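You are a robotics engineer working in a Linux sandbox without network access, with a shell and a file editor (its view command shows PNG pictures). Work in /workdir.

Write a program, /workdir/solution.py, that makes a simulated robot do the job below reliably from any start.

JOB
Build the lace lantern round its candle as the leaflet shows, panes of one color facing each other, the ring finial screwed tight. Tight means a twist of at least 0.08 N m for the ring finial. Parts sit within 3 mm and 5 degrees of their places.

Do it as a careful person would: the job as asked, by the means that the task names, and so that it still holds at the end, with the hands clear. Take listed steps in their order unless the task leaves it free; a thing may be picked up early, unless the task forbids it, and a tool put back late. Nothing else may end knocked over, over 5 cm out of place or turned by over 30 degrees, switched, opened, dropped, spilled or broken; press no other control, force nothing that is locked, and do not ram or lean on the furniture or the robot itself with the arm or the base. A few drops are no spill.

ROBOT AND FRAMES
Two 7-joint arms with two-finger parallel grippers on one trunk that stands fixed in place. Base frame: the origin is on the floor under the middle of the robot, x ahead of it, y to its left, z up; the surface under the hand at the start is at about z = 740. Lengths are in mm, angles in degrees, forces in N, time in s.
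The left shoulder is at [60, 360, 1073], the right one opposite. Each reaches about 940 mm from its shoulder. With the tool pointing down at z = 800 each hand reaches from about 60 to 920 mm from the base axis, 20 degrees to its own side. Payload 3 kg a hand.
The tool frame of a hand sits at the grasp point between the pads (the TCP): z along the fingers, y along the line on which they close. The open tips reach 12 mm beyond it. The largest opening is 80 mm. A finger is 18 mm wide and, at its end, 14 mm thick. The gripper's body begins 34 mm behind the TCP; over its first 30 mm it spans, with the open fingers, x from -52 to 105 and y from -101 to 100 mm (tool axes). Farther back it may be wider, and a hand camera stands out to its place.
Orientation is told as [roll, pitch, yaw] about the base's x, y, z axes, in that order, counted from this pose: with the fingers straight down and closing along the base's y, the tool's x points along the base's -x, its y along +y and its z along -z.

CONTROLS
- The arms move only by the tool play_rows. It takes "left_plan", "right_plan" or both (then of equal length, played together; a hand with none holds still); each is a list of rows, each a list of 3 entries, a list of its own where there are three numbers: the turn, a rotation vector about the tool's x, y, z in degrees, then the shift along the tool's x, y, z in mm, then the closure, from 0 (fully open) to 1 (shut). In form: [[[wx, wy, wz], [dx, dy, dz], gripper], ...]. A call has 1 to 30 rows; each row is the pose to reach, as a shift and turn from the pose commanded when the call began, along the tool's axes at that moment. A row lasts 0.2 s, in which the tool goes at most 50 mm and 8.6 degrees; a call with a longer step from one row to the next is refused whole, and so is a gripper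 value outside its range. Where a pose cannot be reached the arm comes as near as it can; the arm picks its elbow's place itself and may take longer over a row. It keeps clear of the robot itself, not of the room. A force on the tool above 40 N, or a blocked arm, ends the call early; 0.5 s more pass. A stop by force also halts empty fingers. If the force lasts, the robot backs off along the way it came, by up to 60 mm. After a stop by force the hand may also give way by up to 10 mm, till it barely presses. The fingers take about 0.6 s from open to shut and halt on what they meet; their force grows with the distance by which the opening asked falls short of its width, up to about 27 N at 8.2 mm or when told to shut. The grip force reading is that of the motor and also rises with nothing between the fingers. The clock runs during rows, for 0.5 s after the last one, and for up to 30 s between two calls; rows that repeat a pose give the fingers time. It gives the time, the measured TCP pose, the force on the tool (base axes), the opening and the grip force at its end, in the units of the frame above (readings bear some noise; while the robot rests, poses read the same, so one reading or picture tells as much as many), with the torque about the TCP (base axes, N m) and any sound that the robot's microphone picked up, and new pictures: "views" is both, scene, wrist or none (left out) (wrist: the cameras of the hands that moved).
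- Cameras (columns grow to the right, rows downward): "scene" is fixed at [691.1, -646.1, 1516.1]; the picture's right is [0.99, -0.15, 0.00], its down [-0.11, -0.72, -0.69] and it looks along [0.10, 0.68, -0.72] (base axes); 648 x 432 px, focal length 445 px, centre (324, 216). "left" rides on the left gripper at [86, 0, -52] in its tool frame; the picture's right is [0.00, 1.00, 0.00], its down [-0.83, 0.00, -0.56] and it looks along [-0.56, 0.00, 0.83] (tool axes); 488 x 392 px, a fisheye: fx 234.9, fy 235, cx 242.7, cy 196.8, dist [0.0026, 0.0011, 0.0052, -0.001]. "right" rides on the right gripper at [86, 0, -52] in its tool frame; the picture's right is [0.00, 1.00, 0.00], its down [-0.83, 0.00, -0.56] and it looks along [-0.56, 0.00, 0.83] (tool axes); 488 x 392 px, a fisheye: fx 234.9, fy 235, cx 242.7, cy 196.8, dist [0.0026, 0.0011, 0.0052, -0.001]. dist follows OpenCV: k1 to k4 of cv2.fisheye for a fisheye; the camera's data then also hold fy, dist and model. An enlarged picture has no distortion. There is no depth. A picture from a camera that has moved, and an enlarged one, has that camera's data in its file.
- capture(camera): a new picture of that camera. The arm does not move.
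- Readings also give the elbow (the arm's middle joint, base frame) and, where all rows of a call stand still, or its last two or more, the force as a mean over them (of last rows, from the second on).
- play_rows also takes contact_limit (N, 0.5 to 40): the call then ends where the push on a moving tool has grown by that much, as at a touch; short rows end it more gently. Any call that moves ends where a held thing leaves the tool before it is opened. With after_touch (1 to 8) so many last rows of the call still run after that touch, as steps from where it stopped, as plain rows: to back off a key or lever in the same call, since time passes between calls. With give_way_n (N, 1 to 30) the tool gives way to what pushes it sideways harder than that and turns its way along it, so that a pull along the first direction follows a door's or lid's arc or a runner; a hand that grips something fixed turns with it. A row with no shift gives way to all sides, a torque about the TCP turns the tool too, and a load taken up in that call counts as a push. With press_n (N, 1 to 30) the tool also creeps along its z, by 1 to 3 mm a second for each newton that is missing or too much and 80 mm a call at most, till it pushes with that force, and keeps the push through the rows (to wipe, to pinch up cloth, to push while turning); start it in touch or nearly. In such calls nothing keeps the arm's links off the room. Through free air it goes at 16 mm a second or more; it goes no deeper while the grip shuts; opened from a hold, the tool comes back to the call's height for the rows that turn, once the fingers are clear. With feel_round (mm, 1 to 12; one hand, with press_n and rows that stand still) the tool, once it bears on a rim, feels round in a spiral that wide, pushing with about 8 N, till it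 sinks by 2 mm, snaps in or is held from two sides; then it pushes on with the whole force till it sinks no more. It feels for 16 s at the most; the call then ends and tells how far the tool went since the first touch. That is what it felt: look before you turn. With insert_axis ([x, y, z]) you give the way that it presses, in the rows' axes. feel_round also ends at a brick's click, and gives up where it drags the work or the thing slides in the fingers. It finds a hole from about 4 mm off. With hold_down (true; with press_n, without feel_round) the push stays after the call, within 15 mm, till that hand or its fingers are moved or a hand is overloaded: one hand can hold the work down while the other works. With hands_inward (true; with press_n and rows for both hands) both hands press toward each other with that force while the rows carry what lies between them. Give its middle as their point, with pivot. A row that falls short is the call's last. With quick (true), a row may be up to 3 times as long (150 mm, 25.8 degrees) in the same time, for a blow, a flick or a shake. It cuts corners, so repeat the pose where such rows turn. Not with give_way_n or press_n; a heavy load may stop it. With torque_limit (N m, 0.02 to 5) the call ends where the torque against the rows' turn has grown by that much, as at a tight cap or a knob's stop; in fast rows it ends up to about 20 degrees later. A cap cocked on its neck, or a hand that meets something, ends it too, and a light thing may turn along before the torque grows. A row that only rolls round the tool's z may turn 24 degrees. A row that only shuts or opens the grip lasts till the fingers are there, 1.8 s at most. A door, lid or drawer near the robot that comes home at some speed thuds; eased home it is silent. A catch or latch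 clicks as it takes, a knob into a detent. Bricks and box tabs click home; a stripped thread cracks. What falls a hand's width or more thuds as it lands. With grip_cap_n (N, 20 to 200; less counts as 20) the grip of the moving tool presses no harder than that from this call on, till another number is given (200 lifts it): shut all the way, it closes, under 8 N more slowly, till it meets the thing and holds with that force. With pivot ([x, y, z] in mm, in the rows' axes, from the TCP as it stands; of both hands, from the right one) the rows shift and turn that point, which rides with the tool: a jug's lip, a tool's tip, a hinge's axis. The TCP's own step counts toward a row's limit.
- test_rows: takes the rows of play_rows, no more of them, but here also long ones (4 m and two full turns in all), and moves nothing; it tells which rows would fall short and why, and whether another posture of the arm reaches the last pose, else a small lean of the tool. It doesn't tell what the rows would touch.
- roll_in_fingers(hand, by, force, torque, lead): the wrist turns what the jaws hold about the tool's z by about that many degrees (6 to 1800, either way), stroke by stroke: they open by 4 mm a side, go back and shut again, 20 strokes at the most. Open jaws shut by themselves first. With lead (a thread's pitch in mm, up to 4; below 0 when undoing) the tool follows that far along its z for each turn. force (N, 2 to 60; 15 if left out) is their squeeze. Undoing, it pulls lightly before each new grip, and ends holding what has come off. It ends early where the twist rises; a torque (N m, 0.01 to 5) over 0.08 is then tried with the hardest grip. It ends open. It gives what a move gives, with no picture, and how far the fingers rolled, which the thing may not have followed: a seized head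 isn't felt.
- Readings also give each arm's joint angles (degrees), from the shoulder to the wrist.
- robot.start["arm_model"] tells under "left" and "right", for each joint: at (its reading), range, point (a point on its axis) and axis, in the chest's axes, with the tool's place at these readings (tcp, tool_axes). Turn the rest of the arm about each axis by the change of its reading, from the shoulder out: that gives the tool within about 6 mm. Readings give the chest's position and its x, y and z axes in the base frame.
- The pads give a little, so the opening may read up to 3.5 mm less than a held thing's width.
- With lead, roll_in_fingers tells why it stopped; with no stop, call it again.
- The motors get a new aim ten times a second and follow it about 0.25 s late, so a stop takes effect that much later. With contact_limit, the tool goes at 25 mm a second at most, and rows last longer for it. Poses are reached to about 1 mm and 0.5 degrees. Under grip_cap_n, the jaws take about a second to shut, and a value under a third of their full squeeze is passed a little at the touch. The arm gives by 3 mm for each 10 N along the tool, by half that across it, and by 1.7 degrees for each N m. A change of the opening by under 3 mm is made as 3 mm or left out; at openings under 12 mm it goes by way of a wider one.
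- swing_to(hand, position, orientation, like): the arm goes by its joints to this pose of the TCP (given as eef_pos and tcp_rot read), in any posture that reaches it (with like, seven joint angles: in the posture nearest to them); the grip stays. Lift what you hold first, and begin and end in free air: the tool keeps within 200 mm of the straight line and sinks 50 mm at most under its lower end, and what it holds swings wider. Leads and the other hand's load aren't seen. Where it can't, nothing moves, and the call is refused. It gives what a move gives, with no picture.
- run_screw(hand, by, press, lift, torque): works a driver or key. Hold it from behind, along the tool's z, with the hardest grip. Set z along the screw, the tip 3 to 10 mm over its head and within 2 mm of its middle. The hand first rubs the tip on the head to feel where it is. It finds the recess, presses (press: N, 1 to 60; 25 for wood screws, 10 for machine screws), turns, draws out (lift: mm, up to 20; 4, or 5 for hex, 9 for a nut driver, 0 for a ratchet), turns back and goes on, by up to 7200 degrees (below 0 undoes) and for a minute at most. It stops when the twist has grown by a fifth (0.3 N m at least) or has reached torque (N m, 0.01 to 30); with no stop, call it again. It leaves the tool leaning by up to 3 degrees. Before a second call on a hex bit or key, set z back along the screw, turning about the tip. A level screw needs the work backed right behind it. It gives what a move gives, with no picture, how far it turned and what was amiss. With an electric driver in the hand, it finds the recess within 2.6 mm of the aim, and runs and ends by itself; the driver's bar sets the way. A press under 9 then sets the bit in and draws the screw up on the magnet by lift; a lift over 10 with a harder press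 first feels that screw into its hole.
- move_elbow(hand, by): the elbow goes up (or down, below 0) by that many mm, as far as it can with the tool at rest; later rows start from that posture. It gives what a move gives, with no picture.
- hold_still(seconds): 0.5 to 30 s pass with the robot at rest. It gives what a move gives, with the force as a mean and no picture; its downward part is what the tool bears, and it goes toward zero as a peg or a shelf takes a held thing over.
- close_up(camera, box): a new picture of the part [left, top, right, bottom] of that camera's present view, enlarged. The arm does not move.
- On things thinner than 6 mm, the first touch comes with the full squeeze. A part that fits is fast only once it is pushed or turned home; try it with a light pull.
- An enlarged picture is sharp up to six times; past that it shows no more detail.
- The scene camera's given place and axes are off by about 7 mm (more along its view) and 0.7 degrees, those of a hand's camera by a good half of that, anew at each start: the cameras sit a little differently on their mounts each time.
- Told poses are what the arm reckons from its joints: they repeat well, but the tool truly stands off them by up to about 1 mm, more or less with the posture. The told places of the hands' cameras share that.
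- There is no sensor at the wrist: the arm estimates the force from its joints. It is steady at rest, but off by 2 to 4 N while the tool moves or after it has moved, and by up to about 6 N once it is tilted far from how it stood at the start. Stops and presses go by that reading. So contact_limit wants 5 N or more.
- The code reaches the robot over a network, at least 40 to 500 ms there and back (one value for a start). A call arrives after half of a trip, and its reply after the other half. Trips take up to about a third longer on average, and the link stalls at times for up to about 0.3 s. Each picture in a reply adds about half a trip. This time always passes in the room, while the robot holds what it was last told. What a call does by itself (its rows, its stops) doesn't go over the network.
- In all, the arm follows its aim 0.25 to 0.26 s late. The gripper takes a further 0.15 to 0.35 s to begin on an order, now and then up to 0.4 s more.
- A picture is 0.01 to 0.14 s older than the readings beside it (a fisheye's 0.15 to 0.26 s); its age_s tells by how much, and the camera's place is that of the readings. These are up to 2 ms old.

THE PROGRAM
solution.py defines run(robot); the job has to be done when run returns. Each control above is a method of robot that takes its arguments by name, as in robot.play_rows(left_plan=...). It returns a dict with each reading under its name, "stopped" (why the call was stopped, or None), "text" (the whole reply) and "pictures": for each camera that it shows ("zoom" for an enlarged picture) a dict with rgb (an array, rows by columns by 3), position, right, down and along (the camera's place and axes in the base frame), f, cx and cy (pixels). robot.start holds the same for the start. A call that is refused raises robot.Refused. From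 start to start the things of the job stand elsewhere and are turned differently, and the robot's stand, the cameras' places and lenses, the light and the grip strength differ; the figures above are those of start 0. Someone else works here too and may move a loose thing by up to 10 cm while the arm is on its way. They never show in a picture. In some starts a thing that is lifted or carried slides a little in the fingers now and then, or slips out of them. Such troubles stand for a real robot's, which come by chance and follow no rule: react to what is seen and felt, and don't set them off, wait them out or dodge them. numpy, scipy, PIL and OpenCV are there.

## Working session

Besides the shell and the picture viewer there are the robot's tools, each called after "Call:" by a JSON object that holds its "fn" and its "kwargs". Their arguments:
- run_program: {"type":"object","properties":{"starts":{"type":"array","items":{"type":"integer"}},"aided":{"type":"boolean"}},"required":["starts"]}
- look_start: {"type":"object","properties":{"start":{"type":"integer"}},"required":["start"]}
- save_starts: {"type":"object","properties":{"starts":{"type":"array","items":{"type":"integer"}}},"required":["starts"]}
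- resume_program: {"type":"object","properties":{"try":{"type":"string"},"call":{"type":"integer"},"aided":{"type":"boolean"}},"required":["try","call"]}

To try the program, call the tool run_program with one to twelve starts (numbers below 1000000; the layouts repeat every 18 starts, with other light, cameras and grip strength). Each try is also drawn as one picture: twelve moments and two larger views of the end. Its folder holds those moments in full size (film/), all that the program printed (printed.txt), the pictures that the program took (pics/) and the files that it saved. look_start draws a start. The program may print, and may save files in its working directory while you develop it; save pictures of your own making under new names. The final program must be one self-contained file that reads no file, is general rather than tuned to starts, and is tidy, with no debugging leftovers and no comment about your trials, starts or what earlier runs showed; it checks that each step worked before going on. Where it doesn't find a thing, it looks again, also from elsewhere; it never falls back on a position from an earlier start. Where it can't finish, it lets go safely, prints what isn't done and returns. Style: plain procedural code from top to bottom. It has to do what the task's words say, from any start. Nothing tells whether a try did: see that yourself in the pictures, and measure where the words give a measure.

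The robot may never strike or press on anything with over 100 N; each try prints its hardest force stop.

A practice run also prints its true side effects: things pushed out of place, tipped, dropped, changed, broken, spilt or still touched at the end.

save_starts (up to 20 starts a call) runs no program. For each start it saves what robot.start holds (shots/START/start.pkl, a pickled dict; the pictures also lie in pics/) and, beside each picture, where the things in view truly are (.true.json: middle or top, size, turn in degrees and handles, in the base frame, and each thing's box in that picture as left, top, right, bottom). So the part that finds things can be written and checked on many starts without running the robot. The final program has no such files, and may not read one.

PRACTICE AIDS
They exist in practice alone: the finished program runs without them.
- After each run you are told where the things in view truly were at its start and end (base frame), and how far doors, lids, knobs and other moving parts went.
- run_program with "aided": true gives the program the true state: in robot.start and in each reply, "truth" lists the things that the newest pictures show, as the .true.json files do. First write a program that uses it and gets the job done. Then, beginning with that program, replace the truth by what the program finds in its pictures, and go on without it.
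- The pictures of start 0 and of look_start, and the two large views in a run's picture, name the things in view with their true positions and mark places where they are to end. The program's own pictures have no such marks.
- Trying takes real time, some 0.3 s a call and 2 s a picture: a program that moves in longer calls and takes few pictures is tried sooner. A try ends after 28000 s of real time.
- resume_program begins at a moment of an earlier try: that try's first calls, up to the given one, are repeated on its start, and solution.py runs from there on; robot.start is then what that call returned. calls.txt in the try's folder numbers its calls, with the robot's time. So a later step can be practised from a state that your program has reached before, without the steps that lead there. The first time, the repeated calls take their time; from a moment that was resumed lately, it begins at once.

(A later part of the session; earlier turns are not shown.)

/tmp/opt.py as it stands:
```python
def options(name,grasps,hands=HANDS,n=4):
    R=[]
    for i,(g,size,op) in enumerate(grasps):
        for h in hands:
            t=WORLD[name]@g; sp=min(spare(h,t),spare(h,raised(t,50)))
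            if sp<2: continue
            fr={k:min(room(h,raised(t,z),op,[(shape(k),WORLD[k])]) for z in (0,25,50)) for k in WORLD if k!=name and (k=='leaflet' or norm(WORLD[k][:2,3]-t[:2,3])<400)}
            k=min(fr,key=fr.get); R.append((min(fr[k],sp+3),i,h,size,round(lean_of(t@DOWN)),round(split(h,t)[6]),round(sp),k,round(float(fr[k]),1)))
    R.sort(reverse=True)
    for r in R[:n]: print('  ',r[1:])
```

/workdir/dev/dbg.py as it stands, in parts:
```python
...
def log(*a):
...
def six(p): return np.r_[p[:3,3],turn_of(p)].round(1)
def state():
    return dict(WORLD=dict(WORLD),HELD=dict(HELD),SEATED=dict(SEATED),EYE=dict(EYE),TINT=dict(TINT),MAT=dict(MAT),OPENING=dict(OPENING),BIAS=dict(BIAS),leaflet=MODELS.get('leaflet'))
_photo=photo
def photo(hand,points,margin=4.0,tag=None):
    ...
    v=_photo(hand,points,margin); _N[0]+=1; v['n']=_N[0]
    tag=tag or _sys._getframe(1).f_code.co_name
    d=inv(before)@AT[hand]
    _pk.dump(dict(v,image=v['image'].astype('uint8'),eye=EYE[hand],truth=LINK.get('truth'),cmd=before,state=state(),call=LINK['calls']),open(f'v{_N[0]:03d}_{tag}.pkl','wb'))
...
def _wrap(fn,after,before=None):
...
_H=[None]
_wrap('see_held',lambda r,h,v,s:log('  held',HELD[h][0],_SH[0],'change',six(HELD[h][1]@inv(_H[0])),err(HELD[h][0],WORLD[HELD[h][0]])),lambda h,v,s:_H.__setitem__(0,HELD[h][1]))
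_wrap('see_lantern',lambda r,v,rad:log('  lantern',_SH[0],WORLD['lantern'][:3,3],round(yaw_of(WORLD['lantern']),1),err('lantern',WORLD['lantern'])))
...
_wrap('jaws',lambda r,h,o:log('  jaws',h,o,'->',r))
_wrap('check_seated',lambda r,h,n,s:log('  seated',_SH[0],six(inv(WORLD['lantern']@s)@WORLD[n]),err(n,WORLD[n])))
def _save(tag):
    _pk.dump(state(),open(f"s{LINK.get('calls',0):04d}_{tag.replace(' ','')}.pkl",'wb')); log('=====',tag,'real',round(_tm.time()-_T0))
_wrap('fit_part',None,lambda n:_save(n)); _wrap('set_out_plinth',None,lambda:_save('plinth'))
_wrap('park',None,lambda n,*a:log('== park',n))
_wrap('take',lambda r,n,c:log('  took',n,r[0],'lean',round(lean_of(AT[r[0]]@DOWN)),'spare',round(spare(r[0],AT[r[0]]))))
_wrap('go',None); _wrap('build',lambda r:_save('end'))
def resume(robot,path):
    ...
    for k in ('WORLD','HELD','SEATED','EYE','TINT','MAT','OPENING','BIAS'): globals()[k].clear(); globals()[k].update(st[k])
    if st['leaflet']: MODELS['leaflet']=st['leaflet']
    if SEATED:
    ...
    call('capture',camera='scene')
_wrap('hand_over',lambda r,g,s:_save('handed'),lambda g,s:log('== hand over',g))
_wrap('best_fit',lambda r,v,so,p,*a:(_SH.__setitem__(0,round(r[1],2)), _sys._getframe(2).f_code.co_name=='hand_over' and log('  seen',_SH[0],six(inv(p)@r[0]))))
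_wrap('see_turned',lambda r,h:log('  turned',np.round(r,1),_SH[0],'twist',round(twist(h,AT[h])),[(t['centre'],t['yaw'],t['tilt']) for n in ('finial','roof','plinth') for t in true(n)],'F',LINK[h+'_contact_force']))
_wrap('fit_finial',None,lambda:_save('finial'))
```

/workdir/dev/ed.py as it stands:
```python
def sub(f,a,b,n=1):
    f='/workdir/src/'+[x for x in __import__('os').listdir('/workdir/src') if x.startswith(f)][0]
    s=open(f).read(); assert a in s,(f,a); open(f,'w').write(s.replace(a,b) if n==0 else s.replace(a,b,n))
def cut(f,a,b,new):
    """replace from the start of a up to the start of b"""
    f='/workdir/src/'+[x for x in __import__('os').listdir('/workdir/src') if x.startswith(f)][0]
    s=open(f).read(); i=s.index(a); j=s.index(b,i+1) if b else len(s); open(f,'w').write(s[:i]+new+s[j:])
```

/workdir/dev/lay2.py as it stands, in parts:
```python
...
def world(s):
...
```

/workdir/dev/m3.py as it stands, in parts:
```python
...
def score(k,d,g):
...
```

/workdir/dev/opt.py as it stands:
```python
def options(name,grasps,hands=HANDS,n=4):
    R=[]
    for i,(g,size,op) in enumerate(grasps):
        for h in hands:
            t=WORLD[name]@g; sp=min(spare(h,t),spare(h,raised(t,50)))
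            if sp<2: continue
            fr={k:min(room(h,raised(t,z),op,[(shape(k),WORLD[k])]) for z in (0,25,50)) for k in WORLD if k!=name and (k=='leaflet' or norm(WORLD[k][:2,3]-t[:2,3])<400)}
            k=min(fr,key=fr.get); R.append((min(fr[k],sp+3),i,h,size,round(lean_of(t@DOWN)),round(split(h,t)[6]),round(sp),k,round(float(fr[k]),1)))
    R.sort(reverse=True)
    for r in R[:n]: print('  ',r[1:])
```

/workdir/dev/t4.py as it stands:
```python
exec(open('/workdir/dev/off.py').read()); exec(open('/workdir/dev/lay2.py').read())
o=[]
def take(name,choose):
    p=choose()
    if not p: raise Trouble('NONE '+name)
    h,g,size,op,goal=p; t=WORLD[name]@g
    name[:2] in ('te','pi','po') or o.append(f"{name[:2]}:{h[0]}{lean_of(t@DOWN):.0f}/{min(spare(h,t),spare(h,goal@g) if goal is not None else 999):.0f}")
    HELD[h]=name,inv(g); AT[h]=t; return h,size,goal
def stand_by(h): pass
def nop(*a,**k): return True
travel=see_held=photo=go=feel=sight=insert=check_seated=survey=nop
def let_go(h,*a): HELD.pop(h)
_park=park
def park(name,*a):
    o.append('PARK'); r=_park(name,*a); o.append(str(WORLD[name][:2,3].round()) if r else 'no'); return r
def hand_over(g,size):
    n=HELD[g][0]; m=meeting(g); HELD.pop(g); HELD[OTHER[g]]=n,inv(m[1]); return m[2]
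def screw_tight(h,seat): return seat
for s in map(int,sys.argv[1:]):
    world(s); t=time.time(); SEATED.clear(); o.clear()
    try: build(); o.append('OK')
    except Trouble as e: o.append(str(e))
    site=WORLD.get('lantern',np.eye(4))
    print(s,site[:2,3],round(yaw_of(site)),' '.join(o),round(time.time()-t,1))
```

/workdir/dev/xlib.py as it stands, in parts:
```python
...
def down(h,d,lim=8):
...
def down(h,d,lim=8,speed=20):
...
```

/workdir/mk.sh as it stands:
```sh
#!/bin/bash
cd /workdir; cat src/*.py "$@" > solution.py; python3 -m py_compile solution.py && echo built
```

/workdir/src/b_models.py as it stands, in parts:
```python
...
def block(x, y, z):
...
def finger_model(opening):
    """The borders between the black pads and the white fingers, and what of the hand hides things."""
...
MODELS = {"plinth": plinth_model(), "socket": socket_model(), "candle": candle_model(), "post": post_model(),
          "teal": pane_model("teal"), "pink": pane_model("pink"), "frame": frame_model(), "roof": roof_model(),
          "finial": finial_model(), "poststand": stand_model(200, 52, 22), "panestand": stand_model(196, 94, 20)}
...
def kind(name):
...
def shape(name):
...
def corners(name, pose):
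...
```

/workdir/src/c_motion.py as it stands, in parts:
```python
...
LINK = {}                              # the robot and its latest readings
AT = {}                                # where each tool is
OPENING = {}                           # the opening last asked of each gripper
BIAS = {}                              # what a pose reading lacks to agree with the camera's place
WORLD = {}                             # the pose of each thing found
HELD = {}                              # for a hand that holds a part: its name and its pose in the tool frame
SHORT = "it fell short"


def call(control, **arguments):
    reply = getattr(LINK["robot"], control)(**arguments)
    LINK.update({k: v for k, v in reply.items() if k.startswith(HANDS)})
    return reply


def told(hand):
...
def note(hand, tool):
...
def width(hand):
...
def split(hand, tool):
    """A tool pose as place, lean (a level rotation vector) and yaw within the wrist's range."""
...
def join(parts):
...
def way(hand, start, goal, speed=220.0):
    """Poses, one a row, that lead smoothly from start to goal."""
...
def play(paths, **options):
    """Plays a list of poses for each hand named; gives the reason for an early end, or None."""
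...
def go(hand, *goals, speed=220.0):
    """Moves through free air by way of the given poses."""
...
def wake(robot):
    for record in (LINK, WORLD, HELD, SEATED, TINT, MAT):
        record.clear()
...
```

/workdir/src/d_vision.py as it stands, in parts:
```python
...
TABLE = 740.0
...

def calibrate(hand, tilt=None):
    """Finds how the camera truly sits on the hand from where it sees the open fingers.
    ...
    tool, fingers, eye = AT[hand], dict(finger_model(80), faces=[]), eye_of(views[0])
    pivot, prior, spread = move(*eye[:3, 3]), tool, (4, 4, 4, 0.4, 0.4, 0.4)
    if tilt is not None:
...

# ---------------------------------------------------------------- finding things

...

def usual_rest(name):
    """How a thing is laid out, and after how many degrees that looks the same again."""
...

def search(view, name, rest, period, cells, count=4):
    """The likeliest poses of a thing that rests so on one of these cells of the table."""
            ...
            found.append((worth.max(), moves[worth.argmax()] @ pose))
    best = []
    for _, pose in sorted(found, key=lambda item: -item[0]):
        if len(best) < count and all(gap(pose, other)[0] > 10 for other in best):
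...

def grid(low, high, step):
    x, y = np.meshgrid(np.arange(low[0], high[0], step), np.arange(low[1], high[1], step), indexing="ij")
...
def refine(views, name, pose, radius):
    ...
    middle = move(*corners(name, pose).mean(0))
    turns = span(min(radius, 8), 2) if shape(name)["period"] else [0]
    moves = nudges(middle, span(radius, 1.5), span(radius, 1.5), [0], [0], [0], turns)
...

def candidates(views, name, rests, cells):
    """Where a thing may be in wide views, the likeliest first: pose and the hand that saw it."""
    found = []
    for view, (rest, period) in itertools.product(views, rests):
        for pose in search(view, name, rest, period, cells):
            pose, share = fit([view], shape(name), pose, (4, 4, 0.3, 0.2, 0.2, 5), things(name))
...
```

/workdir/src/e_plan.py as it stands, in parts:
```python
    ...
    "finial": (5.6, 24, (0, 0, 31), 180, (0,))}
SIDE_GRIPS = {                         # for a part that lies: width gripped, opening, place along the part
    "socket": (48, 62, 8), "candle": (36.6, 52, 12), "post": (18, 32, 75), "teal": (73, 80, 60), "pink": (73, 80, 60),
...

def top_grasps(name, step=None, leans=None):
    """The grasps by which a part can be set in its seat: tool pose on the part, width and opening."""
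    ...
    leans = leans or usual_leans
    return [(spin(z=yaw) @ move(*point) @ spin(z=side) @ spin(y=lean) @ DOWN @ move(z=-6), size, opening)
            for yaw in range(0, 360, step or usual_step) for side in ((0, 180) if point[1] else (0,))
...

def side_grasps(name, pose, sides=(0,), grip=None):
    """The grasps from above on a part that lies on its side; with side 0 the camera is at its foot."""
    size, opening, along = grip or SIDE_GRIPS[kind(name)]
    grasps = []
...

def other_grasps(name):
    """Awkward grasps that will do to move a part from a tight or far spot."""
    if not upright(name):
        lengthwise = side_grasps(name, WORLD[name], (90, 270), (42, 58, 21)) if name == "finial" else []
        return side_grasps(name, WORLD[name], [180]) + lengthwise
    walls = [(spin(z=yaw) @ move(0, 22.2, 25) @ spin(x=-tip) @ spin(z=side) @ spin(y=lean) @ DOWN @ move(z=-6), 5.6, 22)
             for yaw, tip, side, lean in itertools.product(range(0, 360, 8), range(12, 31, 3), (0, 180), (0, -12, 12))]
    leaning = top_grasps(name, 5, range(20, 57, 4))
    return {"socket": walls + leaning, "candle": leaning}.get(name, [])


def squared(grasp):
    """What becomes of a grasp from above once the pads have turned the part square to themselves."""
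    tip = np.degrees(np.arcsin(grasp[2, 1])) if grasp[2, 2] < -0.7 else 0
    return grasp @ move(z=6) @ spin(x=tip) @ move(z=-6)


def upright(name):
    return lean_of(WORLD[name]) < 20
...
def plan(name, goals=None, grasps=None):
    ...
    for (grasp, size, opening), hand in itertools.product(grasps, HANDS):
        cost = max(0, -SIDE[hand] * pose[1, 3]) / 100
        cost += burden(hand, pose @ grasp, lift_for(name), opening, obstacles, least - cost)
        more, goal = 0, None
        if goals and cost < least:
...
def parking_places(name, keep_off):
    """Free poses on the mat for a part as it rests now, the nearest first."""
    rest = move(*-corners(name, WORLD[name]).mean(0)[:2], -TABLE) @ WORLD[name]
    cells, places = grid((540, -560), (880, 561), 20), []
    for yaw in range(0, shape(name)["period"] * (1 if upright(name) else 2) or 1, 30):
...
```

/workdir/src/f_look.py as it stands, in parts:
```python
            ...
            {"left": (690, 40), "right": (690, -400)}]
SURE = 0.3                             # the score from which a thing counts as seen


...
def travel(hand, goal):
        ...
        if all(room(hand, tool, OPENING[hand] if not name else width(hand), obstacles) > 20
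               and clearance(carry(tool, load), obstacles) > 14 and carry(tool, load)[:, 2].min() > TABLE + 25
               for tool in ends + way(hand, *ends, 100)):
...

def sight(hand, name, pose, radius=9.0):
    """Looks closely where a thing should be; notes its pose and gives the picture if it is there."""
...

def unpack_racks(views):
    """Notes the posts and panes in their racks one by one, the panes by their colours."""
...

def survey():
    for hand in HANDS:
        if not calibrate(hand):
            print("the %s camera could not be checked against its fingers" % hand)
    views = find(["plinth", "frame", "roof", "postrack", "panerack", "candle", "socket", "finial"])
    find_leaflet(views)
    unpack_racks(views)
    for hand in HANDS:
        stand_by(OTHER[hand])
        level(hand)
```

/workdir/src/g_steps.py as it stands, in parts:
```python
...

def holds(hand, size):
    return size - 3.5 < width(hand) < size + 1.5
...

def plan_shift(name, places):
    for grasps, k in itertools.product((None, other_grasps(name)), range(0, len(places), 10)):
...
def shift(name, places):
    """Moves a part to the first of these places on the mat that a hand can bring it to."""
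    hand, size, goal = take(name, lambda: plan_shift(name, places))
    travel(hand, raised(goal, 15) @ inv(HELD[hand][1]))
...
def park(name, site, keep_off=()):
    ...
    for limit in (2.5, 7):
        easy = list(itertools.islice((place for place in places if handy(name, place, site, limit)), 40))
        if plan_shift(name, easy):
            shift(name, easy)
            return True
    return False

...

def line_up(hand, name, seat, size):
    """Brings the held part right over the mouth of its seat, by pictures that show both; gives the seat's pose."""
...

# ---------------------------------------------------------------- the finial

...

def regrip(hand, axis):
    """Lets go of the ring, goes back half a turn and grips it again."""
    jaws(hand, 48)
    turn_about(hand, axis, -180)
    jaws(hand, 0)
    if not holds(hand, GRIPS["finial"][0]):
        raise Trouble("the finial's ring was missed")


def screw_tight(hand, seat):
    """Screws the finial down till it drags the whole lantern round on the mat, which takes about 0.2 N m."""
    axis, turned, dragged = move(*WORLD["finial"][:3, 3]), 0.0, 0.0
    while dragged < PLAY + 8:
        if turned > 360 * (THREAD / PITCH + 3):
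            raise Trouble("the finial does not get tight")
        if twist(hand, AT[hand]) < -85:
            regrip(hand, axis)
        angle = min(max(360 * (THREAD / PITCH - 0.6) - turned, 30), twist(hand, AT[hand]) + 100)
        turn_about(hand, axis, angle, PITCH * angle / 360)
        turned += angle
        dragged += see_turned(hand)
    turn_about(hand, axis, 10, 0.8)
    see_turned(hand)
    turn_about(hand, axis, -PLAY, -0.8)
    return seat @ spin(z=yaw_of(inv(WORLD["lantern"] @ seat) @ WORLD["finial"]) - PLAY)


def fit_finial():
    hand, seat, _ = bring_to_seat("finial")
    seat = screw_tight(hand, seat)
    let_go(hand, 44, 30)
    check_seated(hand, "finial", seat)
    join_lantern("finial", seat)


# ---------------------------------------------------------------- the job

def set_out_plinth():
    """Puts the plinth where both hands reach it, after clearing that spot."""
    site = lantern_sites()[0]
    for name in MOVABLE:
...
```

```bash
cd /workdir; cp -r src src_v1; cat > /tmp/e.py <<'EOF'
from ed import *
# ---- motion
sub('c_','''HELD = {}                              # for a hand that holds a part: its name and its pose in the tool frame
''','''HELD = {}                              # for a hand that holds a part: its name and its pose in the tool frame
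GRIPPED = {}                           # the width of what each hand gripped last
ROUTE = {}                             # for each part: where it was taken from, then where it was going
TRIED = []                             # the grasps used so far on parts that were not parked: name, hand, grasp
''')
sub('c_','''    reply = getattr(LINK["robot"], control)(**arguments)
''','''    try:
        reply = getattr(LINK["robot"], control)(**arguments)
    except LINK["robot"].Refused as refusal:
        raise Trouble("%s was refused: %s" % (control, refusal))
''')
sub('c_','(LINK, WORLD, HELD, SEATED, TINT, MAT)','(LINK, WORLD, HELD, ROUTE, TRIED, SEATED, TINT, MAT)')
# ---- vision
cut('d_','    pivot, prior, spread = move(*eye[:3, 3]), tool','# ---------------------------------------------------------------- finding things','''    pivot, prior, spread = move(*eye[:3, 3]), tool, (5, 5, 5, 0.4, 0.4, 0.4)
    if tilt is not None:
        prior, spread = pivot @ pose_of(turn=-tilt) @ inv(pivot) @ tool, (5, 5, 5, 0.01, 0.01, 0.4)
    moves = nudges(eye, span(14, 1), span(14, 1), span(20, 2), [0], [0], [0])
    worth = sum(match(view, fingers, prior, [], moves, 1.0) for view in views)
    tries = [fit(views, fingers, prior, spread, pivot=pivot, start=start, reaches=(1.2, 0.8, 0.5, 0.4))
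             for start in distinct(moves[np.argsort(-worth)[:500]] @ prior, 2.5, 14)]
    seen, share = max(tries, key=lambda result: result[1])
    if share > 0.85:
        EYE[hand] = inv(seen) @ eye
    return share > 0.85


''')
sub('d_','''def calibrate(hand''','''def distinct(poses, apart, count):
    """The first few of the poses that lie so far apart."""
    kept = []
    for pose in poses:
        if len(kept) < count and all(norm((pose - other)[:3, 3]) > apart for other in kept):
            kept.append(pose)
    return kept


def calibrate(hand''')
cut('d_','    best = []\n    for _, pose in sorted(found','def grid(','''    return distinct([pose for _, pose in sorted(found, key=lambda item: -item[0])], 10, 4)


''')
sub('d_','def search(view, name, rest, period, cells, count=4):','def search(view, name, rest, period, cells):')
cut('d_','def usual_rest(name)','def search(','''def rests(name):
    """The ways in which a thing may rest, each with the turn that its search must cover; the usual way first."""
    if name == "lantern":
        return [(spin(z=yaw_of(WORLD[name]) - 45), 90)]
    standing, lying = (resting(name), shape(name)["period"]), (resting(name, 90), 180)
    return {"finial": [(resting(name, 103, 90), 360), standing],
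            "socket": [standing, (lying[0], 360)], "candle": [standing, (lying[0], 360)],
            "post": [(resting(name, height=6), 90), standing, lying],
            "teal": [(resting(name, height=5), 180), lying], "pink": [(resting(name, height=5), 180), lying]
            }.get(kind(name), [standing])


''')
sub('d_','''if shape(name)["period"] else [0]''','''if shape(name)["period"] or lean_of(pose) > 20 else [0]''')
sub('d_','def candidates(views, name, rests, cells):','def candidates(views, name, ways):')
sub('d_','''    found = []
    for view, (rest, period) in itertools.product(views, rests):
        for pose in search(view, name, rest, period, cells):''','''    found, cells = [], grid((400, -800), (1100, 800), 3)
    for view, (rest, period) in itertools.product(views, ways):
        for pose in search(view, name, rest, period, cells[on_mat(cells) > -15]):''')
# ---- planning
cut('e_','def other_grasps(name)','def squared(','''def other_grasps(name):
    """Awkward grasps that will do to move a part from a tight or far spot."""
    if not upright(name):
        hub = [(spin(z=flip) @ move(0, 4.5 + 0.16 * abs(lean), 5.9) @ spin(x=90) @ spin(z=side) @ spin(y=lean)
                @ move(z=-12), 11.8, 30) for flip, side, lean in itertools.product((0, 180), (0, 180), (0, -12, 12))]
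        return side_grasps(name, WORLD[name], [180]) + (hub if name == "finial" else [])
    if name == "socket":
        return top_grasps(name, 5, range(20, 57, 4)) + [
            (tipped(spin(z=yaw) @ move(0, 22.2, 25), -tip, side, lean), 5.6, 22)
            for yaw, tip, side, lean in itertools.product(range(0, 360, 8), range(12, 31, 3), (0, 180), (0, -12, 12))]
    if name == "candle":
        return top_grasps(name, 5, range(20, 57, 4)) + [
            (tipped(spin(z=yaw) @ move(z=38), tip, 0, lean), 36.6, 56)
            for yaw, tip, lean in itertools.product(range(0, 360, 10), (-24, -12, 12, 24), range(-44, 45, 11))]
    return []


''')
sub('e_','''def top_grasps(name''','''def tipped(pads, tip, side, lean):
    """The tool pose that brings the pads to this pose, tipped about their x, turned, and leant about their y."""
    return pads @ spin(x=tip) @ spin(z=side) @ spin(y=lean) @ DOWN @ move(z=-6)


def top_grasps(name''')
sub('e_','(spin(z=yaw) @ move(*point) @ spin(z=side) @ spin(y=lean) @ DOWN @ move(z=-6), size, opening)','(tipped(spin(z=yaw) @ move(*point), 0, side, lean), size, opening)')
sub('e_','def side_grasps(name, pose, sides=(0,), grip=None):','def side_grasps(name, pose, sides=(0,)):')
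sub('e_','grip or SIDE_GRIPS','SIDE_GRIPS')
sub('e_','''        cost = max(0, -SIDE[hand] * pose[1, 3]) / 100
''','''        cost = max(0, -SIDE[hand] * pose[1, 3]) / 100
        cost += 2 * sum((name, hand) == tried[:2] and norm((grasp - tried[2])[:3, :3]) < 0.3 for tried in TRIED)
''')
sub('e_','''    rest = move(*-corners(name, WORLD[name]).mean(0)[:2], -TABLE) @ WORLD[name]
''','''    points = corners(name, WORLD[name])
    rest = move(*-points.mean(0)[:2], -points[:, 2].min()) @ WORLD[name]
''')
# ---- looking
sub('f_','''SURE = 0.3                             # the score from which a thing counts as seen
''','''SURE, CERTAIN = 0.3, 0.6               # the scores from which a thing counts as seen, and as beyond doubt
''')
sub('f_','''> 14 and carry(tool, load)[:, 2].min() > TABLE + 25''','''> 24 and carry(tool, load)[:, 2].min() > TABLE + 25''')
cut('f_','def sight(hand','def unpack_racks','''def inspect(hand, name, pose, radius=9.0):
    """Looks closely where a thing should be; gives the picture, the thing's pose and how sure that is."""
    view = photo(hand, corners(name, pose)[:, None] + 1.5 * radius * np.array([[1, 1, 0], [-1, -1, 0]]))
    return (view, *refine([view], name, pose, radius))


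def sight(hand, name, pose, radius=9.0):
    """Notes the pose of a thing that should be within radius of this one; gives the picture."""
    view, pose, sure = inspect(hand, name, pose, radius)
    if sure < SURE:
        raise Trouble("the %s is not where it should be" % name)
    WORLD[name] = pose
    return view


def weigh(name, options, scores):
    """Inspects poses, each by its hand, till one is beyond doubt; notes the best so far and its score."""
    for pose, hand in options:
        if scores[name] < CERTAIN:
            _, pose, sure = inspect(hand, name, pose)
            if sure > scores[name]:
                WORLD[name], scores[name] = pose, sure


def best_placed(views, pose):
    """The hand whose wide view has a pose nearest to its middle."""
    return min(views, key=lambda view: norm(project(view, pose[:3, 3]) - view["centre"]))["hand"]


def find(names):
    """Looks for things where they were, then all over the mat, from one lookout after another.

    Gives the wide pictures taken and the names not found.
    """
    scores, pictures, known = dict.fromkeys(names, SURE), [], bool(WORLD)
    for places in LOOKOUTS:
        views = wide_views(places)
        pictures += views
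        if not MAT:
            for view in views:
                learn_tint(view)
            find_mat(views)
        for name in names if known else []:
            weigh(name, [(pose, best_placed(views, pose)) for pose in [WORLD[name], *ROUTE.get(name, [])]], scores)
        for name in names:
            if scores[name] < CERTAIN:
                weigh(name, candidates(views, name, rests(name)[:None if known else 1])[:4], scores)
        if min(scores.values()) >= CERTAIN:
            break
    return pictures, [name for name in names if scores[name] == SURE]


def level(hand):
    """Trims the tilt of a hand's camera against the level plinth, and then its place against the fingers."""
    travel(hand, in_reach(hand, join([*WORLD["plinth"][:2, 3] - [50, -40 * SIDE[hand]], 960, 0, 5, 0, 0])))
    view, pose, sure = inspect(hand, "plinth", WORLD["plinth"], 14)
    seen, share = fit([view], shape("plinth"), pose, (3, 3, 3, 1, 1, 1), things("plinth"))
    trusted = sure > SURE and share > 0.6 and lean_of(seen) < 2
    if not calibrate(hand, np.degrees(np.cross(seen[:3, 2], UP)) if trusted else None):
        print("The %s camera could not be checked against its fingers." % hand)


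''')
cut('f_','def survey():',None,'''def survey():
    for hand in HANDS:
        calibrate(hand)
    views, missing = find(["plinth", "frame", "roof", "postrack", "panerack", "candle", "socket", "finial"])
    if missing:
        raise Trouble("not found: " + ", ".join(missing))
    find_leaflet(views)
    unpack_racks(views)
    for hand in HANDS:
        stand_by(OTHER[hand])
        level(hand)
''')
# ---- steps
cut('g_','def holds(hand','def plan_shift','''def holds(hand):
    return GRIPPED[hand] - 3.5 < width(hand) < GRIPPED[hand] + 1.5


def check_held(hand):
    if not holds(hand):
        raise Trouble("the %s is no longer in the fingers" % HELD[hand][0])


def see_held(hand, views):
    """Measures how the held part sits in the fingers; tells whether it could be made out."""
    check_held(hand)
    (name, held), tool = HELD[hand], AT[hand]
    moves = nudges(tool, span(7.5, 1.5), [0], np.arange(-9, 26, 1.5), [0], span(20, 2), [0])
    pose, share = best_fit(views, shape(name), tool @ held, (3, 1, 3, 1, 4, 1.5), things(name), tool, moves)
    if share > 0.3:
        HELD[hand] = name, inv(tool) @ pose
        note(hand, tool)
    return share > 0.3


def grip(name, choice):
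    """Closes a hand on a part as planned, after two looks on the way; gives the hand."""
    if not choice:
        raise Trouble("no hand gets at the " + name)
    hand, grasp, size, opening, _ = choice
    TRIED.append((name, hand, grasp))
    stand_by(OTHER[hand])
    OPENING[hand], GRIPPED[hand], planned = opening, size, WORLD[name]
    for height, radius in ((50, 12), (27, 4)):
        travel(hand, raised(WORLD[name] @ grasp, height))
        sight(hand, name, WORLD[name], radius)
        if gap(planned, WORLD[name])[0] > 14:
            raise Trouble("the %s has moved" % name)
    tool = WORLD[name] @ grasp
    tool = raised(tool, max(0, TABLE + 2.7 - carry(tool, FINGER_POINTS)[:, 2].min()))
    go(hand, raised(tool, 25), speed=60)
    if feel(hand, tool, 25) > 3:
        raise Trouble("the fingers met something on their way to the " + name)
    jaws(hand, 0)
    if not holds(hand):
        jaws(hand, opening)
        raise Trouble("the fingers missed the " + name)
    HELD[hand], ROUTE[name] = (name, inv(squared(inv(WORLD[name]) @ AT[hand]))), [WORLD[name]]
    return hand


def take(name, choice):
    hand = grip(name, choice)
    go(hand, raised(AT[hand], 22), speed=50)
    check_held(hand)
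    return hand


def let_go(hand, wider=12, rise=45):
    jaws(hand, GRIPPED[hand] + wider)
    del HELD[hand]
    go(hand, in_reach(hand, raised(AT[hand], rise)), speed=100)


def set_down(hand, goal):
    name = HELD[hand][0]
    ROUTE[name].append(goal)
    travel(hand, raised(goal, 22) @ inv(HELD[hand][1]))
    see_held(hand, [photo(hand, corners(name, WORLD[name]), 16)])
    go(hand, raised(goal, 18) @ inv(HELD[hand][1]), speed=60)
    left = feel(hand, raised(goal, 0.3) @ inv(HELD[hand][1]), 14)
    check_held(hand)
    if left > 6:
        raise Trouble("the %s met something on its way down" % name)
    let_go(hand, 14)
    sight(hand, name, goal)


def goal_for(hand, goals):
    """The best of these poses for the part that a hand holds, or None."""
    name, held = HELD[hand]
    return best_goal(hand, name, inv(held), min(80, GRIPPED[hand] + 12), goals)[1]


def put_back(hand):
    """Sets the held part down where it came from, or else on a free spot."""
    name = HELD[hand][0]
    for goals in (ROUTE[name][:1], parking_places(name, [])):
        goal = goal_for(hand, goals)
        if goal is not None:
            return set_down(hand, goal)
    raise Trouble("there is no place for the " + name)


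def hand_over(giver):
    """Passes a part that was lying to the other hand, which takes it by its top; gives that hand."""
    taker, name = OTHER[giver], HELD[giver][0]
    offer, grasp, GRIPPED[taker], OPENING[taker] = meeting(giver)
    travel(giver, offer)
    for back, slide in ((80, 15), (28, 3)):
        go(taker, WORLD[name] @ grasp @ move(z=-back))
        check_held(giver)
        view = photo(taker, corners(name, WORLD[name]), 12 + slide)
        moves = nudges(AT[giver], span(min(slide, 6), 1.5), span(3, 1.5), span(slide, 1.5), [0],
                       span(min(3 * slide, 21), 3), [0])
        pose, share = best_fit([view], shape(name), WORLD[name], (2, 2, 2, 2, 3, 0.7),
                               [(finger_model(width(giver)), AT[giver])], AT[giver], moves)
        if share < 0.3:
            raise Trouble("the %s can't be made out in the other hand" % name)
        HELD[giver], WORLD[name] = (name, inv(AT[giver]) @ pose), pose
    go(taker, WORLD[name] @ grasp @ move(z=-25), speed=60)
    feel(taker, WORLD[name] @ grasp, 25)
    jaws(taker, 0)
    if not holds(taker):
        raise Trouble("the %s was missed in passing it on" % name)
    del HELD[giver]
    HELD[taker] = name, inv(AT[taker]) @ WORLD[name]
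    jaws(giver, GRIPPED[giver] + 16)
    go(giver, AT[giver] @ move(z=-70), speed=120)
    stand_by(giver)
    return taker


''')
cut('g_','    hand, size, goal = take(name, lambda: plan_shift','def park(','''    choice = plan_shift(name, places)
    if choice:
        set_down(take(name, choice), choice[-1])
        TRIED.pop()
    return bool(choice)


''')
sub('g_','"""Moves a part to the first of these places on the mat that a hand can bring it to."""','"""Moves a part to the first of these places that a hand can bring it to; tells whether there was one."""')
sub('g_','''        easy = list(itertools.islice((place for place in places if handy(name, place, site, limit)), 40))
        if plan_shift(name, easy):
            shift(name, easy)
            return True
''','''        if shift(name, list(itertools.islice((place for place in places if handy(name, place, site, limit)), 40))):
            return True
''')
cut('g_','def line_up(hand','# ---------------------------------------------------------------- the finial','''def line_up(hand, name, seat):
    """Brings the held part right over the mouth of its seat, by pictures that show both; gives the seat's pose."""
    mouth = FITS[kind(name)][2]
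    travel(hand, raised(WORLD["lantern"] @ seat, mouth + 26) @ inv(HELD[hand][1]))
    for k in range(5):
        mates = np.vstack([corners(mate, WORLD["lantern"] @ SEATED[mate]) for mate in mates_of(name, seat)])
        whole = np.r_[corners(name, WORLD[name]), mates if k else corners("lantern", WORLD["lantern"])]
        views = [photo(hand, whole)]
        if k and kind(name) == "post":
            views.append(photo(hand, carry(WORLD["lantern"] @ seat, block((-22, 22), (-22, 22), (14, 45)))))
        if not see_held(hand, views):
            raise Trouble("the %s can't be made out in the fingers" % name)
        see_lantern(views, 3 if k else 9)
        place = see_seat(views, name, seat)
        distance, angle = gap(WORLD[name], raised(place, mouth + 5))
        go(hand, raised(place, mouth + 5) @ inv(HELD[hand][1]), speed=60)
        if distance < 1.2 and angle < 1:
            break
    return place


def feel_round(hand):
    """Lets the held part feel round on a rim under a light push; gives the level shift that came of it."""
    start = told(hand)
    play({hand: [AT[hand]] * 3}, press_n=8, feel_round=3, insert_axis=(-UP @ AT[hand][:3, :3]).tolist())
    note(hand, told(hand))
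    return move(*(AT[hand] - start)[:2, 3])


def insert(hand, name, seat):
    """Lowers the held part into its seat; where it lands on the rim, it is lined up anew and then feels its way."""
    _, _, mouth, release = FITS[kind(name)]
    ROUTE[name] += [raised(WORLD["lantern"] @ seat, height) for height in (0, max(release, mouth - 5))]
    for k in range(4):
        tool = line_up(hand, name, seat) @ inv(HELD[hand][1])
        go(hand, raised(tool, mouth + 4), speed=60)
        entered = feel(hand, raised(tool, max(release, mouth - 7)), 9) < 2
        check_held(hand)
        if k and not entered:
            tool = feel_round(hand) @ tool
            entered = (AT[hand] - tool)[2, 3] < mouth - 3.5
        if entered and ((AT[hand] - tool)[2, 3] < release or feel(hand, raised(tool, release), 20) < 3):
            return
        go(hand, raised(tool, mouth + 10), speed=60)
    raise Trouble("the %s does not go into its seat" % name)


def see_seated(hand, name, seat):
    """Looks how a part that was let go sits in the lantern."""
    view = photo(hand, np.r_[corners("lantern", WORLD["lantern"]), corners(name, WORLD["lantern"] @ seat)])
    WORLD[name] = WORLD["lantern"] @ seat
    see_lantern([view], 3)
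    place = WORLD["lantern"] @ seat
    WORLD[name], share = fit([view], shape(name), place, (1.5, 1.5, 1.5, 1, 1, 2), things(name), place)
    if share < 0.35:
        raise Trouble("the %s is not seen in its seat" % name)


def seats_taken(name, slack=0.0):
    """The free seat that a part sits in, or at most slack above, as a list."""
    period, seats = shape(name)["period"] * (name != "finial"), []
    for seat in free_seats(name):
        off = inv(WORLD["lantern"] @ seat) @ WORLD[name]
        yaw = (yaw_of(off) + period / 2) % period - period / 2 if period else 0
        distance = norm(off[:3, 3] - UP * np.clip(off[2, 3], 0, slack))
        if distance < 2.5 + slack / 3 and max(lean_of(off), abs(yaw)) < 3.5 + slack / 2:
            seats.append(seat)
    return seats


def bring_to_seat(name):
    """Takes a part, unless it is held already, and lowers it into a free seat; gives the hand and the seat."""
    release = FITS[kind(name)][3]
    goals = [goal for seat in free_seats(name) for goal in alike(name, raised(WORLD["lantern"] @ seat, release))]
    hand, goal = next(iter(HELD), None), None
    if not hand:
        for _ in range(4):
            choice = plan(name, goals if upright(name) else None)
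            if choice or not (park(name, WORLD["lantern"]) or unblock(name, WORLD["lantern"])):
                break
        hand, goal = take(name, choice), choice[-1]
    if HELD[hand][1][2, 2] > -0.6:
        hand = hand_over(hand)
    goal = goal_for(hand, goals) if goal is None else goal
    if goal is None:
        raise Trouble("the %s hand can't bring the %s to its seat" % (hand, name))
    seat = raised(inv(WORLD["lantern"]) @ goal, -release)
    insert(hand, name, seat)
    return hand, seat


def fit_part(name):
    if not seats_taken(name):
        hand, seat = bring_to_seat(name)
        let_go(hand)
        see_seated(hand, name, seat)
    if not seats_taken(name):
        raise Trouble("the %s does not sit in its place" % name)
    join_lantern(name, seats_taken(name)[0])


''')
cut('g_','def regrip(hand',None,'''def regrip(hand, axis):
    """Lets go of the ring, goes back half a turn and grips it again across its middle."""
    held = HELD[hand][1]
    rise = held[2, 3] - GRIPS["finial"][2][2] - 6
    jaws(hand, 48)
    turn_about(hand, axis, -180)
    HELD[hand] = "finial", move(z=-rise) @ held
    go(hand, raised(AT[hand], -rise), speed=40)
    jaws(hand, 0)
    if not holds(hand):
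        raise Trouble("the finial's ring was missed")


def screw_tight(hand, free):
    """Screws the finial down till it drags the whole lantern round on the mat, which takes about 0.2 N m.

    The first free degrees go in long strokes.
    """
    axis, turned, dragged = move(*WORLD["finial"][:3, 3]), 0.0, 0.0
    while dragged < PLAY + 8:
        if turned > 360 * (THREAD / PITCH + 3):
            raise Trouble("the finial does not get tight")
        if twist(hand, AT[hand]) < -85:
            regrip(hand, axis)
        angle = min(max(free - turned, 30), twist(hand, AT[hand]) + 100)
        turn_about(hand, axis, angle, PITCH * angle / 360)
        turned += angle
        dragged += see_turned(hand)
    turn_about(hand, axis, 10, 0.8)
    see_turned(hand)
    turn_about(hand, axis, -PLAY, -0.8)


def fit_finial(name):
    """Sets the finial on the roof's stud, unless it is there already, and screws it tight."""
    if seats_taken(name, THREAD):
        hand, free = grip(name, plan(name)), 0
    else:
        hand, free = bring_to_seat(name)[0], 360 * (THREAD / PITCH - 0.6)
    try:
        screw_tight(hand, free)
        yaw = yaw_of(inv(WORLD["lantern"]) @ WORLD[name]) - PLAY
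    finally:
        let_go(hand, 38, 30)
    seat = FITS[name][0][0] @ spin(z=yaw)
    see_seated(hand, name, seat)
    if not seats_taken(name):
        raise Trouble("the finial is not down on the roof")
    join_lantern(name, seat)


# ---------------------------------------------------------------- the job

def set_out_plinth(name):
    """Puts the plinth where both hands reach it, after clearing that spot."""
    site = lantern_sites()[0]
    for other in MOVABLE:
        if site_gap(other, WORLD[other], site) < (35 if other == "finial" else 8):
            park(other, site)
    if not shift(name, [site]):
        raise Trouble("no hand gets at the plinth")
    WORLD["lantern"] = WORLD[name]
    join_lantern(name, np.eye(4))


def keep_handy(name):
    """Moves a part that will be hard to get at once the lantern is tall."""
    if not handy(name, WORLD[name], WORLD["lantern"]):
        park(name, WORLD["lantern"])


def free_hands():
    """Backs the hands away from the work, the empty ones first, and forgets what they have lost."""
    for hand in sorted(HANDS, key=lambda hand: hand in HELD):
        note(hand, told(hand))
        if hand not in HELD:
            jaws(hand, max(OPENING[hand], width(hand) + 12 * (OPENING[hand] == 0)))
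        away = raised(AT[hand], 50) if hand in HELD else AT[hand] @ move(z=-50)
        if AT[hand][2, 3] < 1060:
            play({hand: way(hand, AT[hand], in_reach(hand, away), 60)})
        if hand in HELD and not holds(hand):
            name = HELD.pop(hand)[0]
            WORLD[name] = ROUTE[name][0]


def recover(keep):
    """After a mishap: looks where everything is now, and sets down any held part but the one to keep."""
    free_hands()
    held = [name for name, _ in HELD.values()]
    find([name for name in sorted(WORLD, key="lantern".__ne__) if "colour" in shape(name) and name not in held])
    for hand in list(HELD):
        if HELD[hand][0] != keep:
            stand_by(OTHER[hand])
            put_back(hand)


def attempt(step, name):
    """Does a step of the job; after a mishap it puts things straight and tries again."""
    for k in range(8):
        try:
            if k:
                recover(name if step in (fit_part, fit_finial) and k % 3 else None)
            return step(name)
        except Trouble as trouble:
            print("Setback with the %s: %s." % (name, trouble))
    raise Trouble("no way on with the " + name)


def withdraw():
    """Sets down what is still held and takes the hands clear, as far as that goes."""
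    for hand, step in [(hand, put_back) for hand in HELD] + [(hand, stand_by) for hand in HANDS]:
        try:
            step(hand)
        except Trouble as trouble:
            print("In clearing the %s hand: %s." % (hand, trouble))


STEPS = [(set_out_plinth, "plinth"), (keep_handy, "finial"), (fit_part, "socket"), (fit_part, "candle"),
         (keep_handy, "roof"), (keep_handy, "frame"), *[(fit_part, "post %d" % k) for k in range(4)],
         (fit_part, "teal 0"), (fit_part, "pink 0"), (fit_part, "teal 1"), (fit_part, "pink 1"),
         (fit_part, "frame"), (fit_part, "roof"), (fit_finial, "finial")]


def run(robot):
    wake(robot)
    try:
        survey()
        for step, name in STEPS:
            attempt(step, name)
        print("The lantern is built and its finial is tight.")
    except Trouble as trouble:
        undone = [name for step, name in STEPS if step is not keep_handy and name not in SEATED]
        print("Stopped: %s. Not fitted: %s." % (trouble, ", ".join(undone)))
        free_hands()
    withdraw()
''')
EOF
cd dev; PYTHONPATH=. python3 /tmp/e.py; cd ..; ./mk.sh
```

```text
built
```

```bash
cd /workdir; cat > /tmp/e.py <<'EOF'
from ed import *
sub('g_','''    turn_about(hand, axis, -180)
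    HELD[hand] = "finial", move(z=-rise) @ held
    go(hand, raised(AT[hand], -rise), speed=40)
''','''    HELD[hand] = "finial", move(z=-slid) @ held
    turn_about(hand, axis, -180, slid)
''')
sub('g_','    rise = held[2, 3]','    slid = held[2, 3]')
sub('g_','''    if HELD[hand][1][2, 2] > -0.6:
        hand = hand_over(hand)
''','''        if goal is None:
            hand = hand_over(hand)
''')
sub('g_','''        if hand not in HELD:
            jaws(hand, max(OPENING[hand], width(hand) + 12 * (OPENING[hand] == 0)))
''','''        if hand not in HELD and OPENING[hand] == 0:
            jaws(hand, width(hand) + 12)
''')
sub('g_','''    for hand in list(HELD):
        if HELD[hand][0] != keep:
            stand_by(OTHER[hand])
            put_back(hand)
''','''    for hand, (name, pose) in list(HELD.items()):
        stand_by(OTHER[hand])
        if name != keep or pose[2, 2] > -0.8:
            put_back(hand)
''')
sub('g_','''sets down any held part but the one to keep."""''','''sets a held part down.

    The part named keep stays in the hand, provided it is held by its top.
    """''')
cut('g_','def withdraw():','STEPS =','''def lower_and_release(hand):
    """Lowers the held part right where it is, till it rests on something."""
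    name = HELD[hand][0]
    feel(hand, raised(AT[hand], TABLE - corners(name, WORLD[name])[:, 2].min()))
    let_go(hand)


def withdraw():
    """Sets down what is still held and takes the hands clear, as far as that goes."""
    for hand in sorted(HANDS, key=lambda hand: hand in HELD):
        for step in (put_back, lower_and_release, stand_by):
            try:
                if hand in HELD or step is stand_by:
                    step(hand)
            except Trouble as trouble:
                print("In clearing the %s hand: %s." % (hand, trouble))


''')
EOF
cd dev; PYTHONPATH=. python3 /tmp/e.py; cd ..
python3 - <<'EOF'
import re
s=open('/workdir/dev/dbg.py').read()
s=s.replace("BIAS=dict(BIAS),leaflet","BIAS=dict(BIAS),GRIPPED=dict(GRIPPED),ROUTE={k:list(v) for k,v in ROUTE.items()},leaflet")
s=s.replace("""lambda r,h,v,s:log('  held'""","""lambda r,h,v:log('  held'""").replace("lambda h,v,s:_H","lambda h,v:_H")
s=s.replace("_wrap('check_seated'","_wrap('see_seated'")
s=s.replace("_wrap('fit_part',None,lambda n:_save(n)); _wrap('set_out_plinth',None,lambda:_save('plinth'))","_wrap('attempt',None,lambda s,n:s is not keep_handy and _save(n))\n_wrap('recover',lambda r,k:_save('recovered'),lambda k:(log('RECOVER',k),_save('mishap')))\n_wrap('feel_round',lambda r,h:log('  FEELROUND',six(r),[l for l in LINK['text'].split('\\n') if 'felt' in l or 'sank' in l][:1]))")
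s=s.replace("lambda r,n,c:log('  took',n,r[0],'lean',round(lean_of(AT[r[0]]@DOWN)),'spare',round(spare(r[0],AT[r[0]])))","lambda r,n,c:log('  took',n,r,'lean',round(lean_of(AT[r]@DOWN)),'spare',round(spare(r,AT[r])))")
s=s.replace("_wrap('build',lambda r:_save('end'))","_wrap('withdraw',lambda r:_save('end'))")
s=s.replace("lambda r,g,s:_save('handed'),lambda g,s:log","lambda r,g:_save('handed'),lambda g:log")
s=s.replace("_wrap('fit_finial',None,lambda:_save('finial'))\n","")
s=s.replace("    if st['leaflet']: MODELS","    GRIPPED.update(st.get('GRIPPED',{})); ROUTE.update(st.get('ROUTE',{}))\n    if st['leaflet']: MODELS")
s=s.replace("tag=tag or _sys._getframe(1).f_code.co_name","tag=tag or _sys._getframe(1).f_code.co_name\n    if tag=='inspect': tag=_sys._getframe(2).f_code.co_name")
s+='''_print=print
def print(*a):
    _print(f"[{LINK.get('calls',0)}]",*[str(x)[:150] for x in a]); log('PRINT',*a)
def go_on(robot,path,first,mishap=False):
    resume(robot,path)
    for h in HANDS: note(h,AT[h])
    try:
        k=[n for s,n in STEPS if s is not keep_handy or n==first]
        rest=STEPS[[i for i,(s,n) in enumerate(STEPS) if n==first and s is not keep_handy][0]:]
        if mishap: recover(first)
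        for s,n in rest: attempt(s,n)
        print('built')
    except Trouble as e: print('Stopped',e); free_hands()
    withdraw()
'''
open('/workdir/dev/dbg.py','w').write(s)
open('/workdir/dev/t4.py','w').write('''exec(open('/workdir/dev/off.py').read()); exec(open('/workdir/dev/lay2.py').read())
o=[]
def take(name,p):
    if not p: raise Trouble('NONE '+name)
    h,g,size,op,goal=p; t=WORLD[name]@g; GRIPPED[h]=size; TRIED.append((name,h,g)); ROUTE[name]=[WORLD[name]]
    name[:2] in ('te','pi','po') or o.append(f"{name[:2]}:{h[0]}{lean_of(t@DOWN):.0f}/{min(spare(h,t),spare(h,goal@g) if goal is not None else 999):.0f}")
    HELD[h]=name,inv(g); AT[h]=t; return h
def stand_by(h): pass
def nop(*a,**k): return True
travel=see_held=photo=go=feel=survey=see_seated=screw_tight=nop
def insert(h,n,seat): WORLD[n]=WORLD['lantern']@seat
def set_down(h,goal): WORLD[HELD.pop(h)[0]]=goal
def let_go(h,*a): HELD.pop(h)
_park=park
def park(name,*a):
    o.append('PARK'); r=_park(name,*a); o.append(str(WORLD[name][:2,3].round()) if r else 'no'); return r
def hand_over(g):
    n=HELD[g][0]; m=meeting(g); HELD.pop(g); HELD[OTHER[g]]=n,inv(m[1]); GRIPPED[OTHER[g]]=m[2]; return OTHER[g]
for s in map(int,sys.argv[1:]):
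    world(s); t=time.time(); SEATED.clear(); o.clear(); TRIED.clear(); HELD.clear()
    try:
        for st,n in STEPS: st(n)
        o.append('OK')
    except Trouble as e: o.append(str(e))
    site=WORLD.get('lantern',np.eye(4))
    print(s,site[:2,3],round(yaw_of(site)),' '.join(o),round(time.time()-t,1))
''')
EOF
./mk.sh dev/dbg.py; cd dev; time (python3 t4.py 0 1 2 3 4 5 6 7 8 > /tmp/a.txt 2>&1 & python3 t4.py 9 10 11 12 13 14 15 16 17 > /tmp/b.txt 2>&1; wait); cat /tmp/a.txt /tmp/b.txt
```

```text
built
0 [656. -52.] -84 PARK fi:r0/38 [ 802. -190.] pl:r0/59 so:r30/35 ca:l0/39 PARK ro:r0/30 [ 680. -180.] fr:l0/113 ro:r0/132 fi:r0/38 OK 8.7
1 [ 648. -100.] -72 pl:r0/64 PARK no so:r10/34 ca:l30/18 fr:l0/83 ro:r0/46 PARK fi:l18/46 [794. 164.] fi:l0/36 OK 13.0
2 [ 648. -100.] -78 PARK fi:r0/69 [ 778. -250.] pl:r0/61 so:r20/35 ca:l0/19 fr:l0/86 ro:r0/53 fi:r0/69 OK 6.7
3 [ 648. -116.] 12 PARK fi:l12/35 [785.  39.] pl:r0/67 so:r10/27 ca:l0/28 fr:l0/82 ro:r0/163 fi:l12/35 OK 10.9
4 [ 648. -100.] -78 PARK fi:r0/48 [ 800. -254.] pl:r0/62 so:r30/36 ca:l0/27 fr:l0/86 ro:r0/160 fi:r0/48 OK 5.6
5 [696.  12.] 12 PARK fi:r12/112 [ 638. -191.] PARK ro:l10/34 [860. 400.] pl:l0/42 PARK so:r27/8 [ 800. -100.] so:r10/44 ca:l0/65 fr:l0/63 ro:l10/34 fi:r0/190 OK 18.1
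6 [648. -28.] 18 pl:r0/36 PARK fi:l0/9 [799.  93.] so:r10/27 ca:l0/74 fr:l0/75 ro:r0/128 PARK no NONE finial 15.3
7 [656. -76.] -78 PARK fi:l0/131 [555. 184.] pl:r0/75 so:r10/35 ca:l0/20 PARK ro:r0/33 [ 800. -160.] fr:l0/40 ro:r0/36 fi:l0/266 OK 7.7
8 [704.  12.] -48 PARK fi:l0/157 [558.  30.] pl:r0/41 so:r10/50 ca:l0/51 fr:l0/60 ro:r0/60 fi:l12/209 OK 9.6
9 [ 648. -100.] -78 PARK fi:r0/34 [ 815. -239.] pl:r0/78 so:r10/8 ca:l10/24 fr:l0/86 ro:r0/160 fi:r0/34 OK 5.8
10 [688. -20.] -72 PARK fi:r0/112 [ 638. -270.] pl:r0/25 so:r20/30 ca:l10/39 PARK ro:r10/70 [ 740. -180.] fr:l0/45 ro:r0/89 fi:r0/207 OK 10.2
11 [ 648. -100.] -72 PARK fi:r0/71 [ 780. -254.] pl:r0/59 so:r30/39 PARK ca:l45/9 [860. 300.] ca:l10/33 fr:l0/83 ro:r0/160 fi:r0/71 OK 13.3
12 [656.  76.] 96 PARK fi:l0/47 [790. 182.] pl:l0/97 so:r30/26 ca:l0/39 fr:l0/133 ro:r10/84 fi:l12/39 OK 5.8
13 [664.  44.] 180 pl:l0/70 PARK fi:r12/15 [776. -79.] PARK no PARK fi:r12/15 [ 616. -184.] PARK so:r21/8 [780. -80.] so:r0/28 ca:l0/121 fr:l0/101 ro:r0/77 fi:r0/209 OK 36.7
14 [664. -36.] 90 PARK fr:l0/34 [840. 180.] pl:r0/53 so:r30/5 ca:l0/81 fr:l0/34 ro:r0/59 fi:r12/27 OK 3.3
15 [672.  -4.] 0 PARK fi:l0/129 [700. 194.] pl:l0/69 so:r0/39 ca:l10/42 fr:l0/115 ro:r0/96 fi:l0/132 OK 9.2
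16 [680. -12.] -90 PARK fi:r0/37 [ 794. -160.] pl:l0/62 so:r10/32 ca:l0/80 fr:l0/119 ro:r0/93 fi:r0/37 OK 7.5
17 [696.   4.] -96 PARK fi:l14/46 [748. 181.] pl:l0/59 so:r30/40 ca:l0/74 PARK ro:r0/22 [ 700. -140.] fr:l0/107 ro:r0/71 fi:l0/84 OK 8.5
real	1m42.063s
user	3m11.929s
sys	0m5.313s
```

```bash
cd /workdir/dev; cat > /tmp/t.py <<'EOF'
import sys; sys.argv=['x','6']
exec(open('/workdir/dev/t4.py').read()); exec(open('/workdir/dev/opt.py').read())
for k,v in WORLD.items(): print(k,v[:3,3].round(),round(yaw_of(v)))
p=WORLD['finial']; print(p.round(2))
options('finial',usual_grasps('finial'))
options('finial',other_grasps('finial'))
print(handy('finial',p,WORLD['lantern']),handy('finial',p,WORLD['lantern'],2.5))
print([ (round(burden(h,p@g,50,op,things('finial')),1),round(burden(h,p@g,50,op,[(MODELS['tower'],WORLD['lantern'])]),1)) for g,_,op in usual_grasps('finial') for h in HANDS])
world(6); print(WORLD['finial'].round(2)); options('finial',usual_grasps('finial')); options('finial',other_grasps('finial'))
EOF
python3 /tmp/t.py
```

```text
6 [648. -28.] 18 pl:r0/36 PARK fi:l0/9 [799.  93.] so:r10/27 ca:l0/74 fr:l0/75 ro:r0/128 PARK no NONE finial 15.4
poststand [657. 206. 740.] -12
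panestand [ 821. -333.  740.] -14
finial [799.  93. 753.] 58
leaflet [0. 0. 0.] 0
lantern [648. -28. 740.] 18
[[  0.53   0.21   0.82 799.35]
 [  0.85  -0.13  -0.51  92.91]
 [  0.     0.97  -0.24 752.56]
 [  0.     0.     0.     1.  ]]
   (0, 'left', 19.6, 0, -32, 9, 'lantern', 2.8)
   (1, 'left', 19.6, 12, -32, 45, 'lantern', 2.8)
   (3, 'left', 19.6, 24, -32, 72, 'poststand', -5.8)
   (5, 'left', 19.6, 36, -32, 89, 'poststand', -17.4)
   (0, 'left', 19.6, 0, -212, 9, 'lantern', 2.8)
   (2, 'left', 19.6, 12, -212, 22, 'lantern', 2.8)
   (6, 'left', 19.6, 36, -212, 22, 'lantern', 2.7)
   (4, 'left', 19.6, 24, -212, 22, 'lantern', 1.1)
True False
[(inf, inf), (inf, inf), (inf, np.float64(5.7)), (inf, inf), (inf, inf), (inf, inf), (inf, inf), (inf, inf), (inf, inf), (inf, inf), (inf, inf), (inf, inf), (inf, inf), (inf, inf)]
[[ -0.53  -0.21  -0.82 811.69]
 [ -0.85   0.13   0.51 118.95]
 [  0.     0.97  -0.24 752.2 ]
 [  0.     0.     0.     1.  ]]
   (0, 'left', 19.6, 0, -212, 11, 'post 3', 12.2)
   (2, 'left', 19.6, 12, -212, 17, 'post 2', 0.2)
   (4, 'left', 19.6, 24, -212, 17, 'post 3', -2.9)
   (6, 'left', 19.6, 36, -212, 17, 'post 3', -3.8)
   (0, 'left', 19.6, 0, -32, 11, 'post 3', -4.0)
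   (12, 'left', 11.8, 18, -121, 69, 'post 3', -5.6)
   (8, 'left', 11.8, 18, 59, 69, 'post 3', -5.6)
   (11, 'left', 11.8, 18, -123, 49, 'post 3', -6.4)
```

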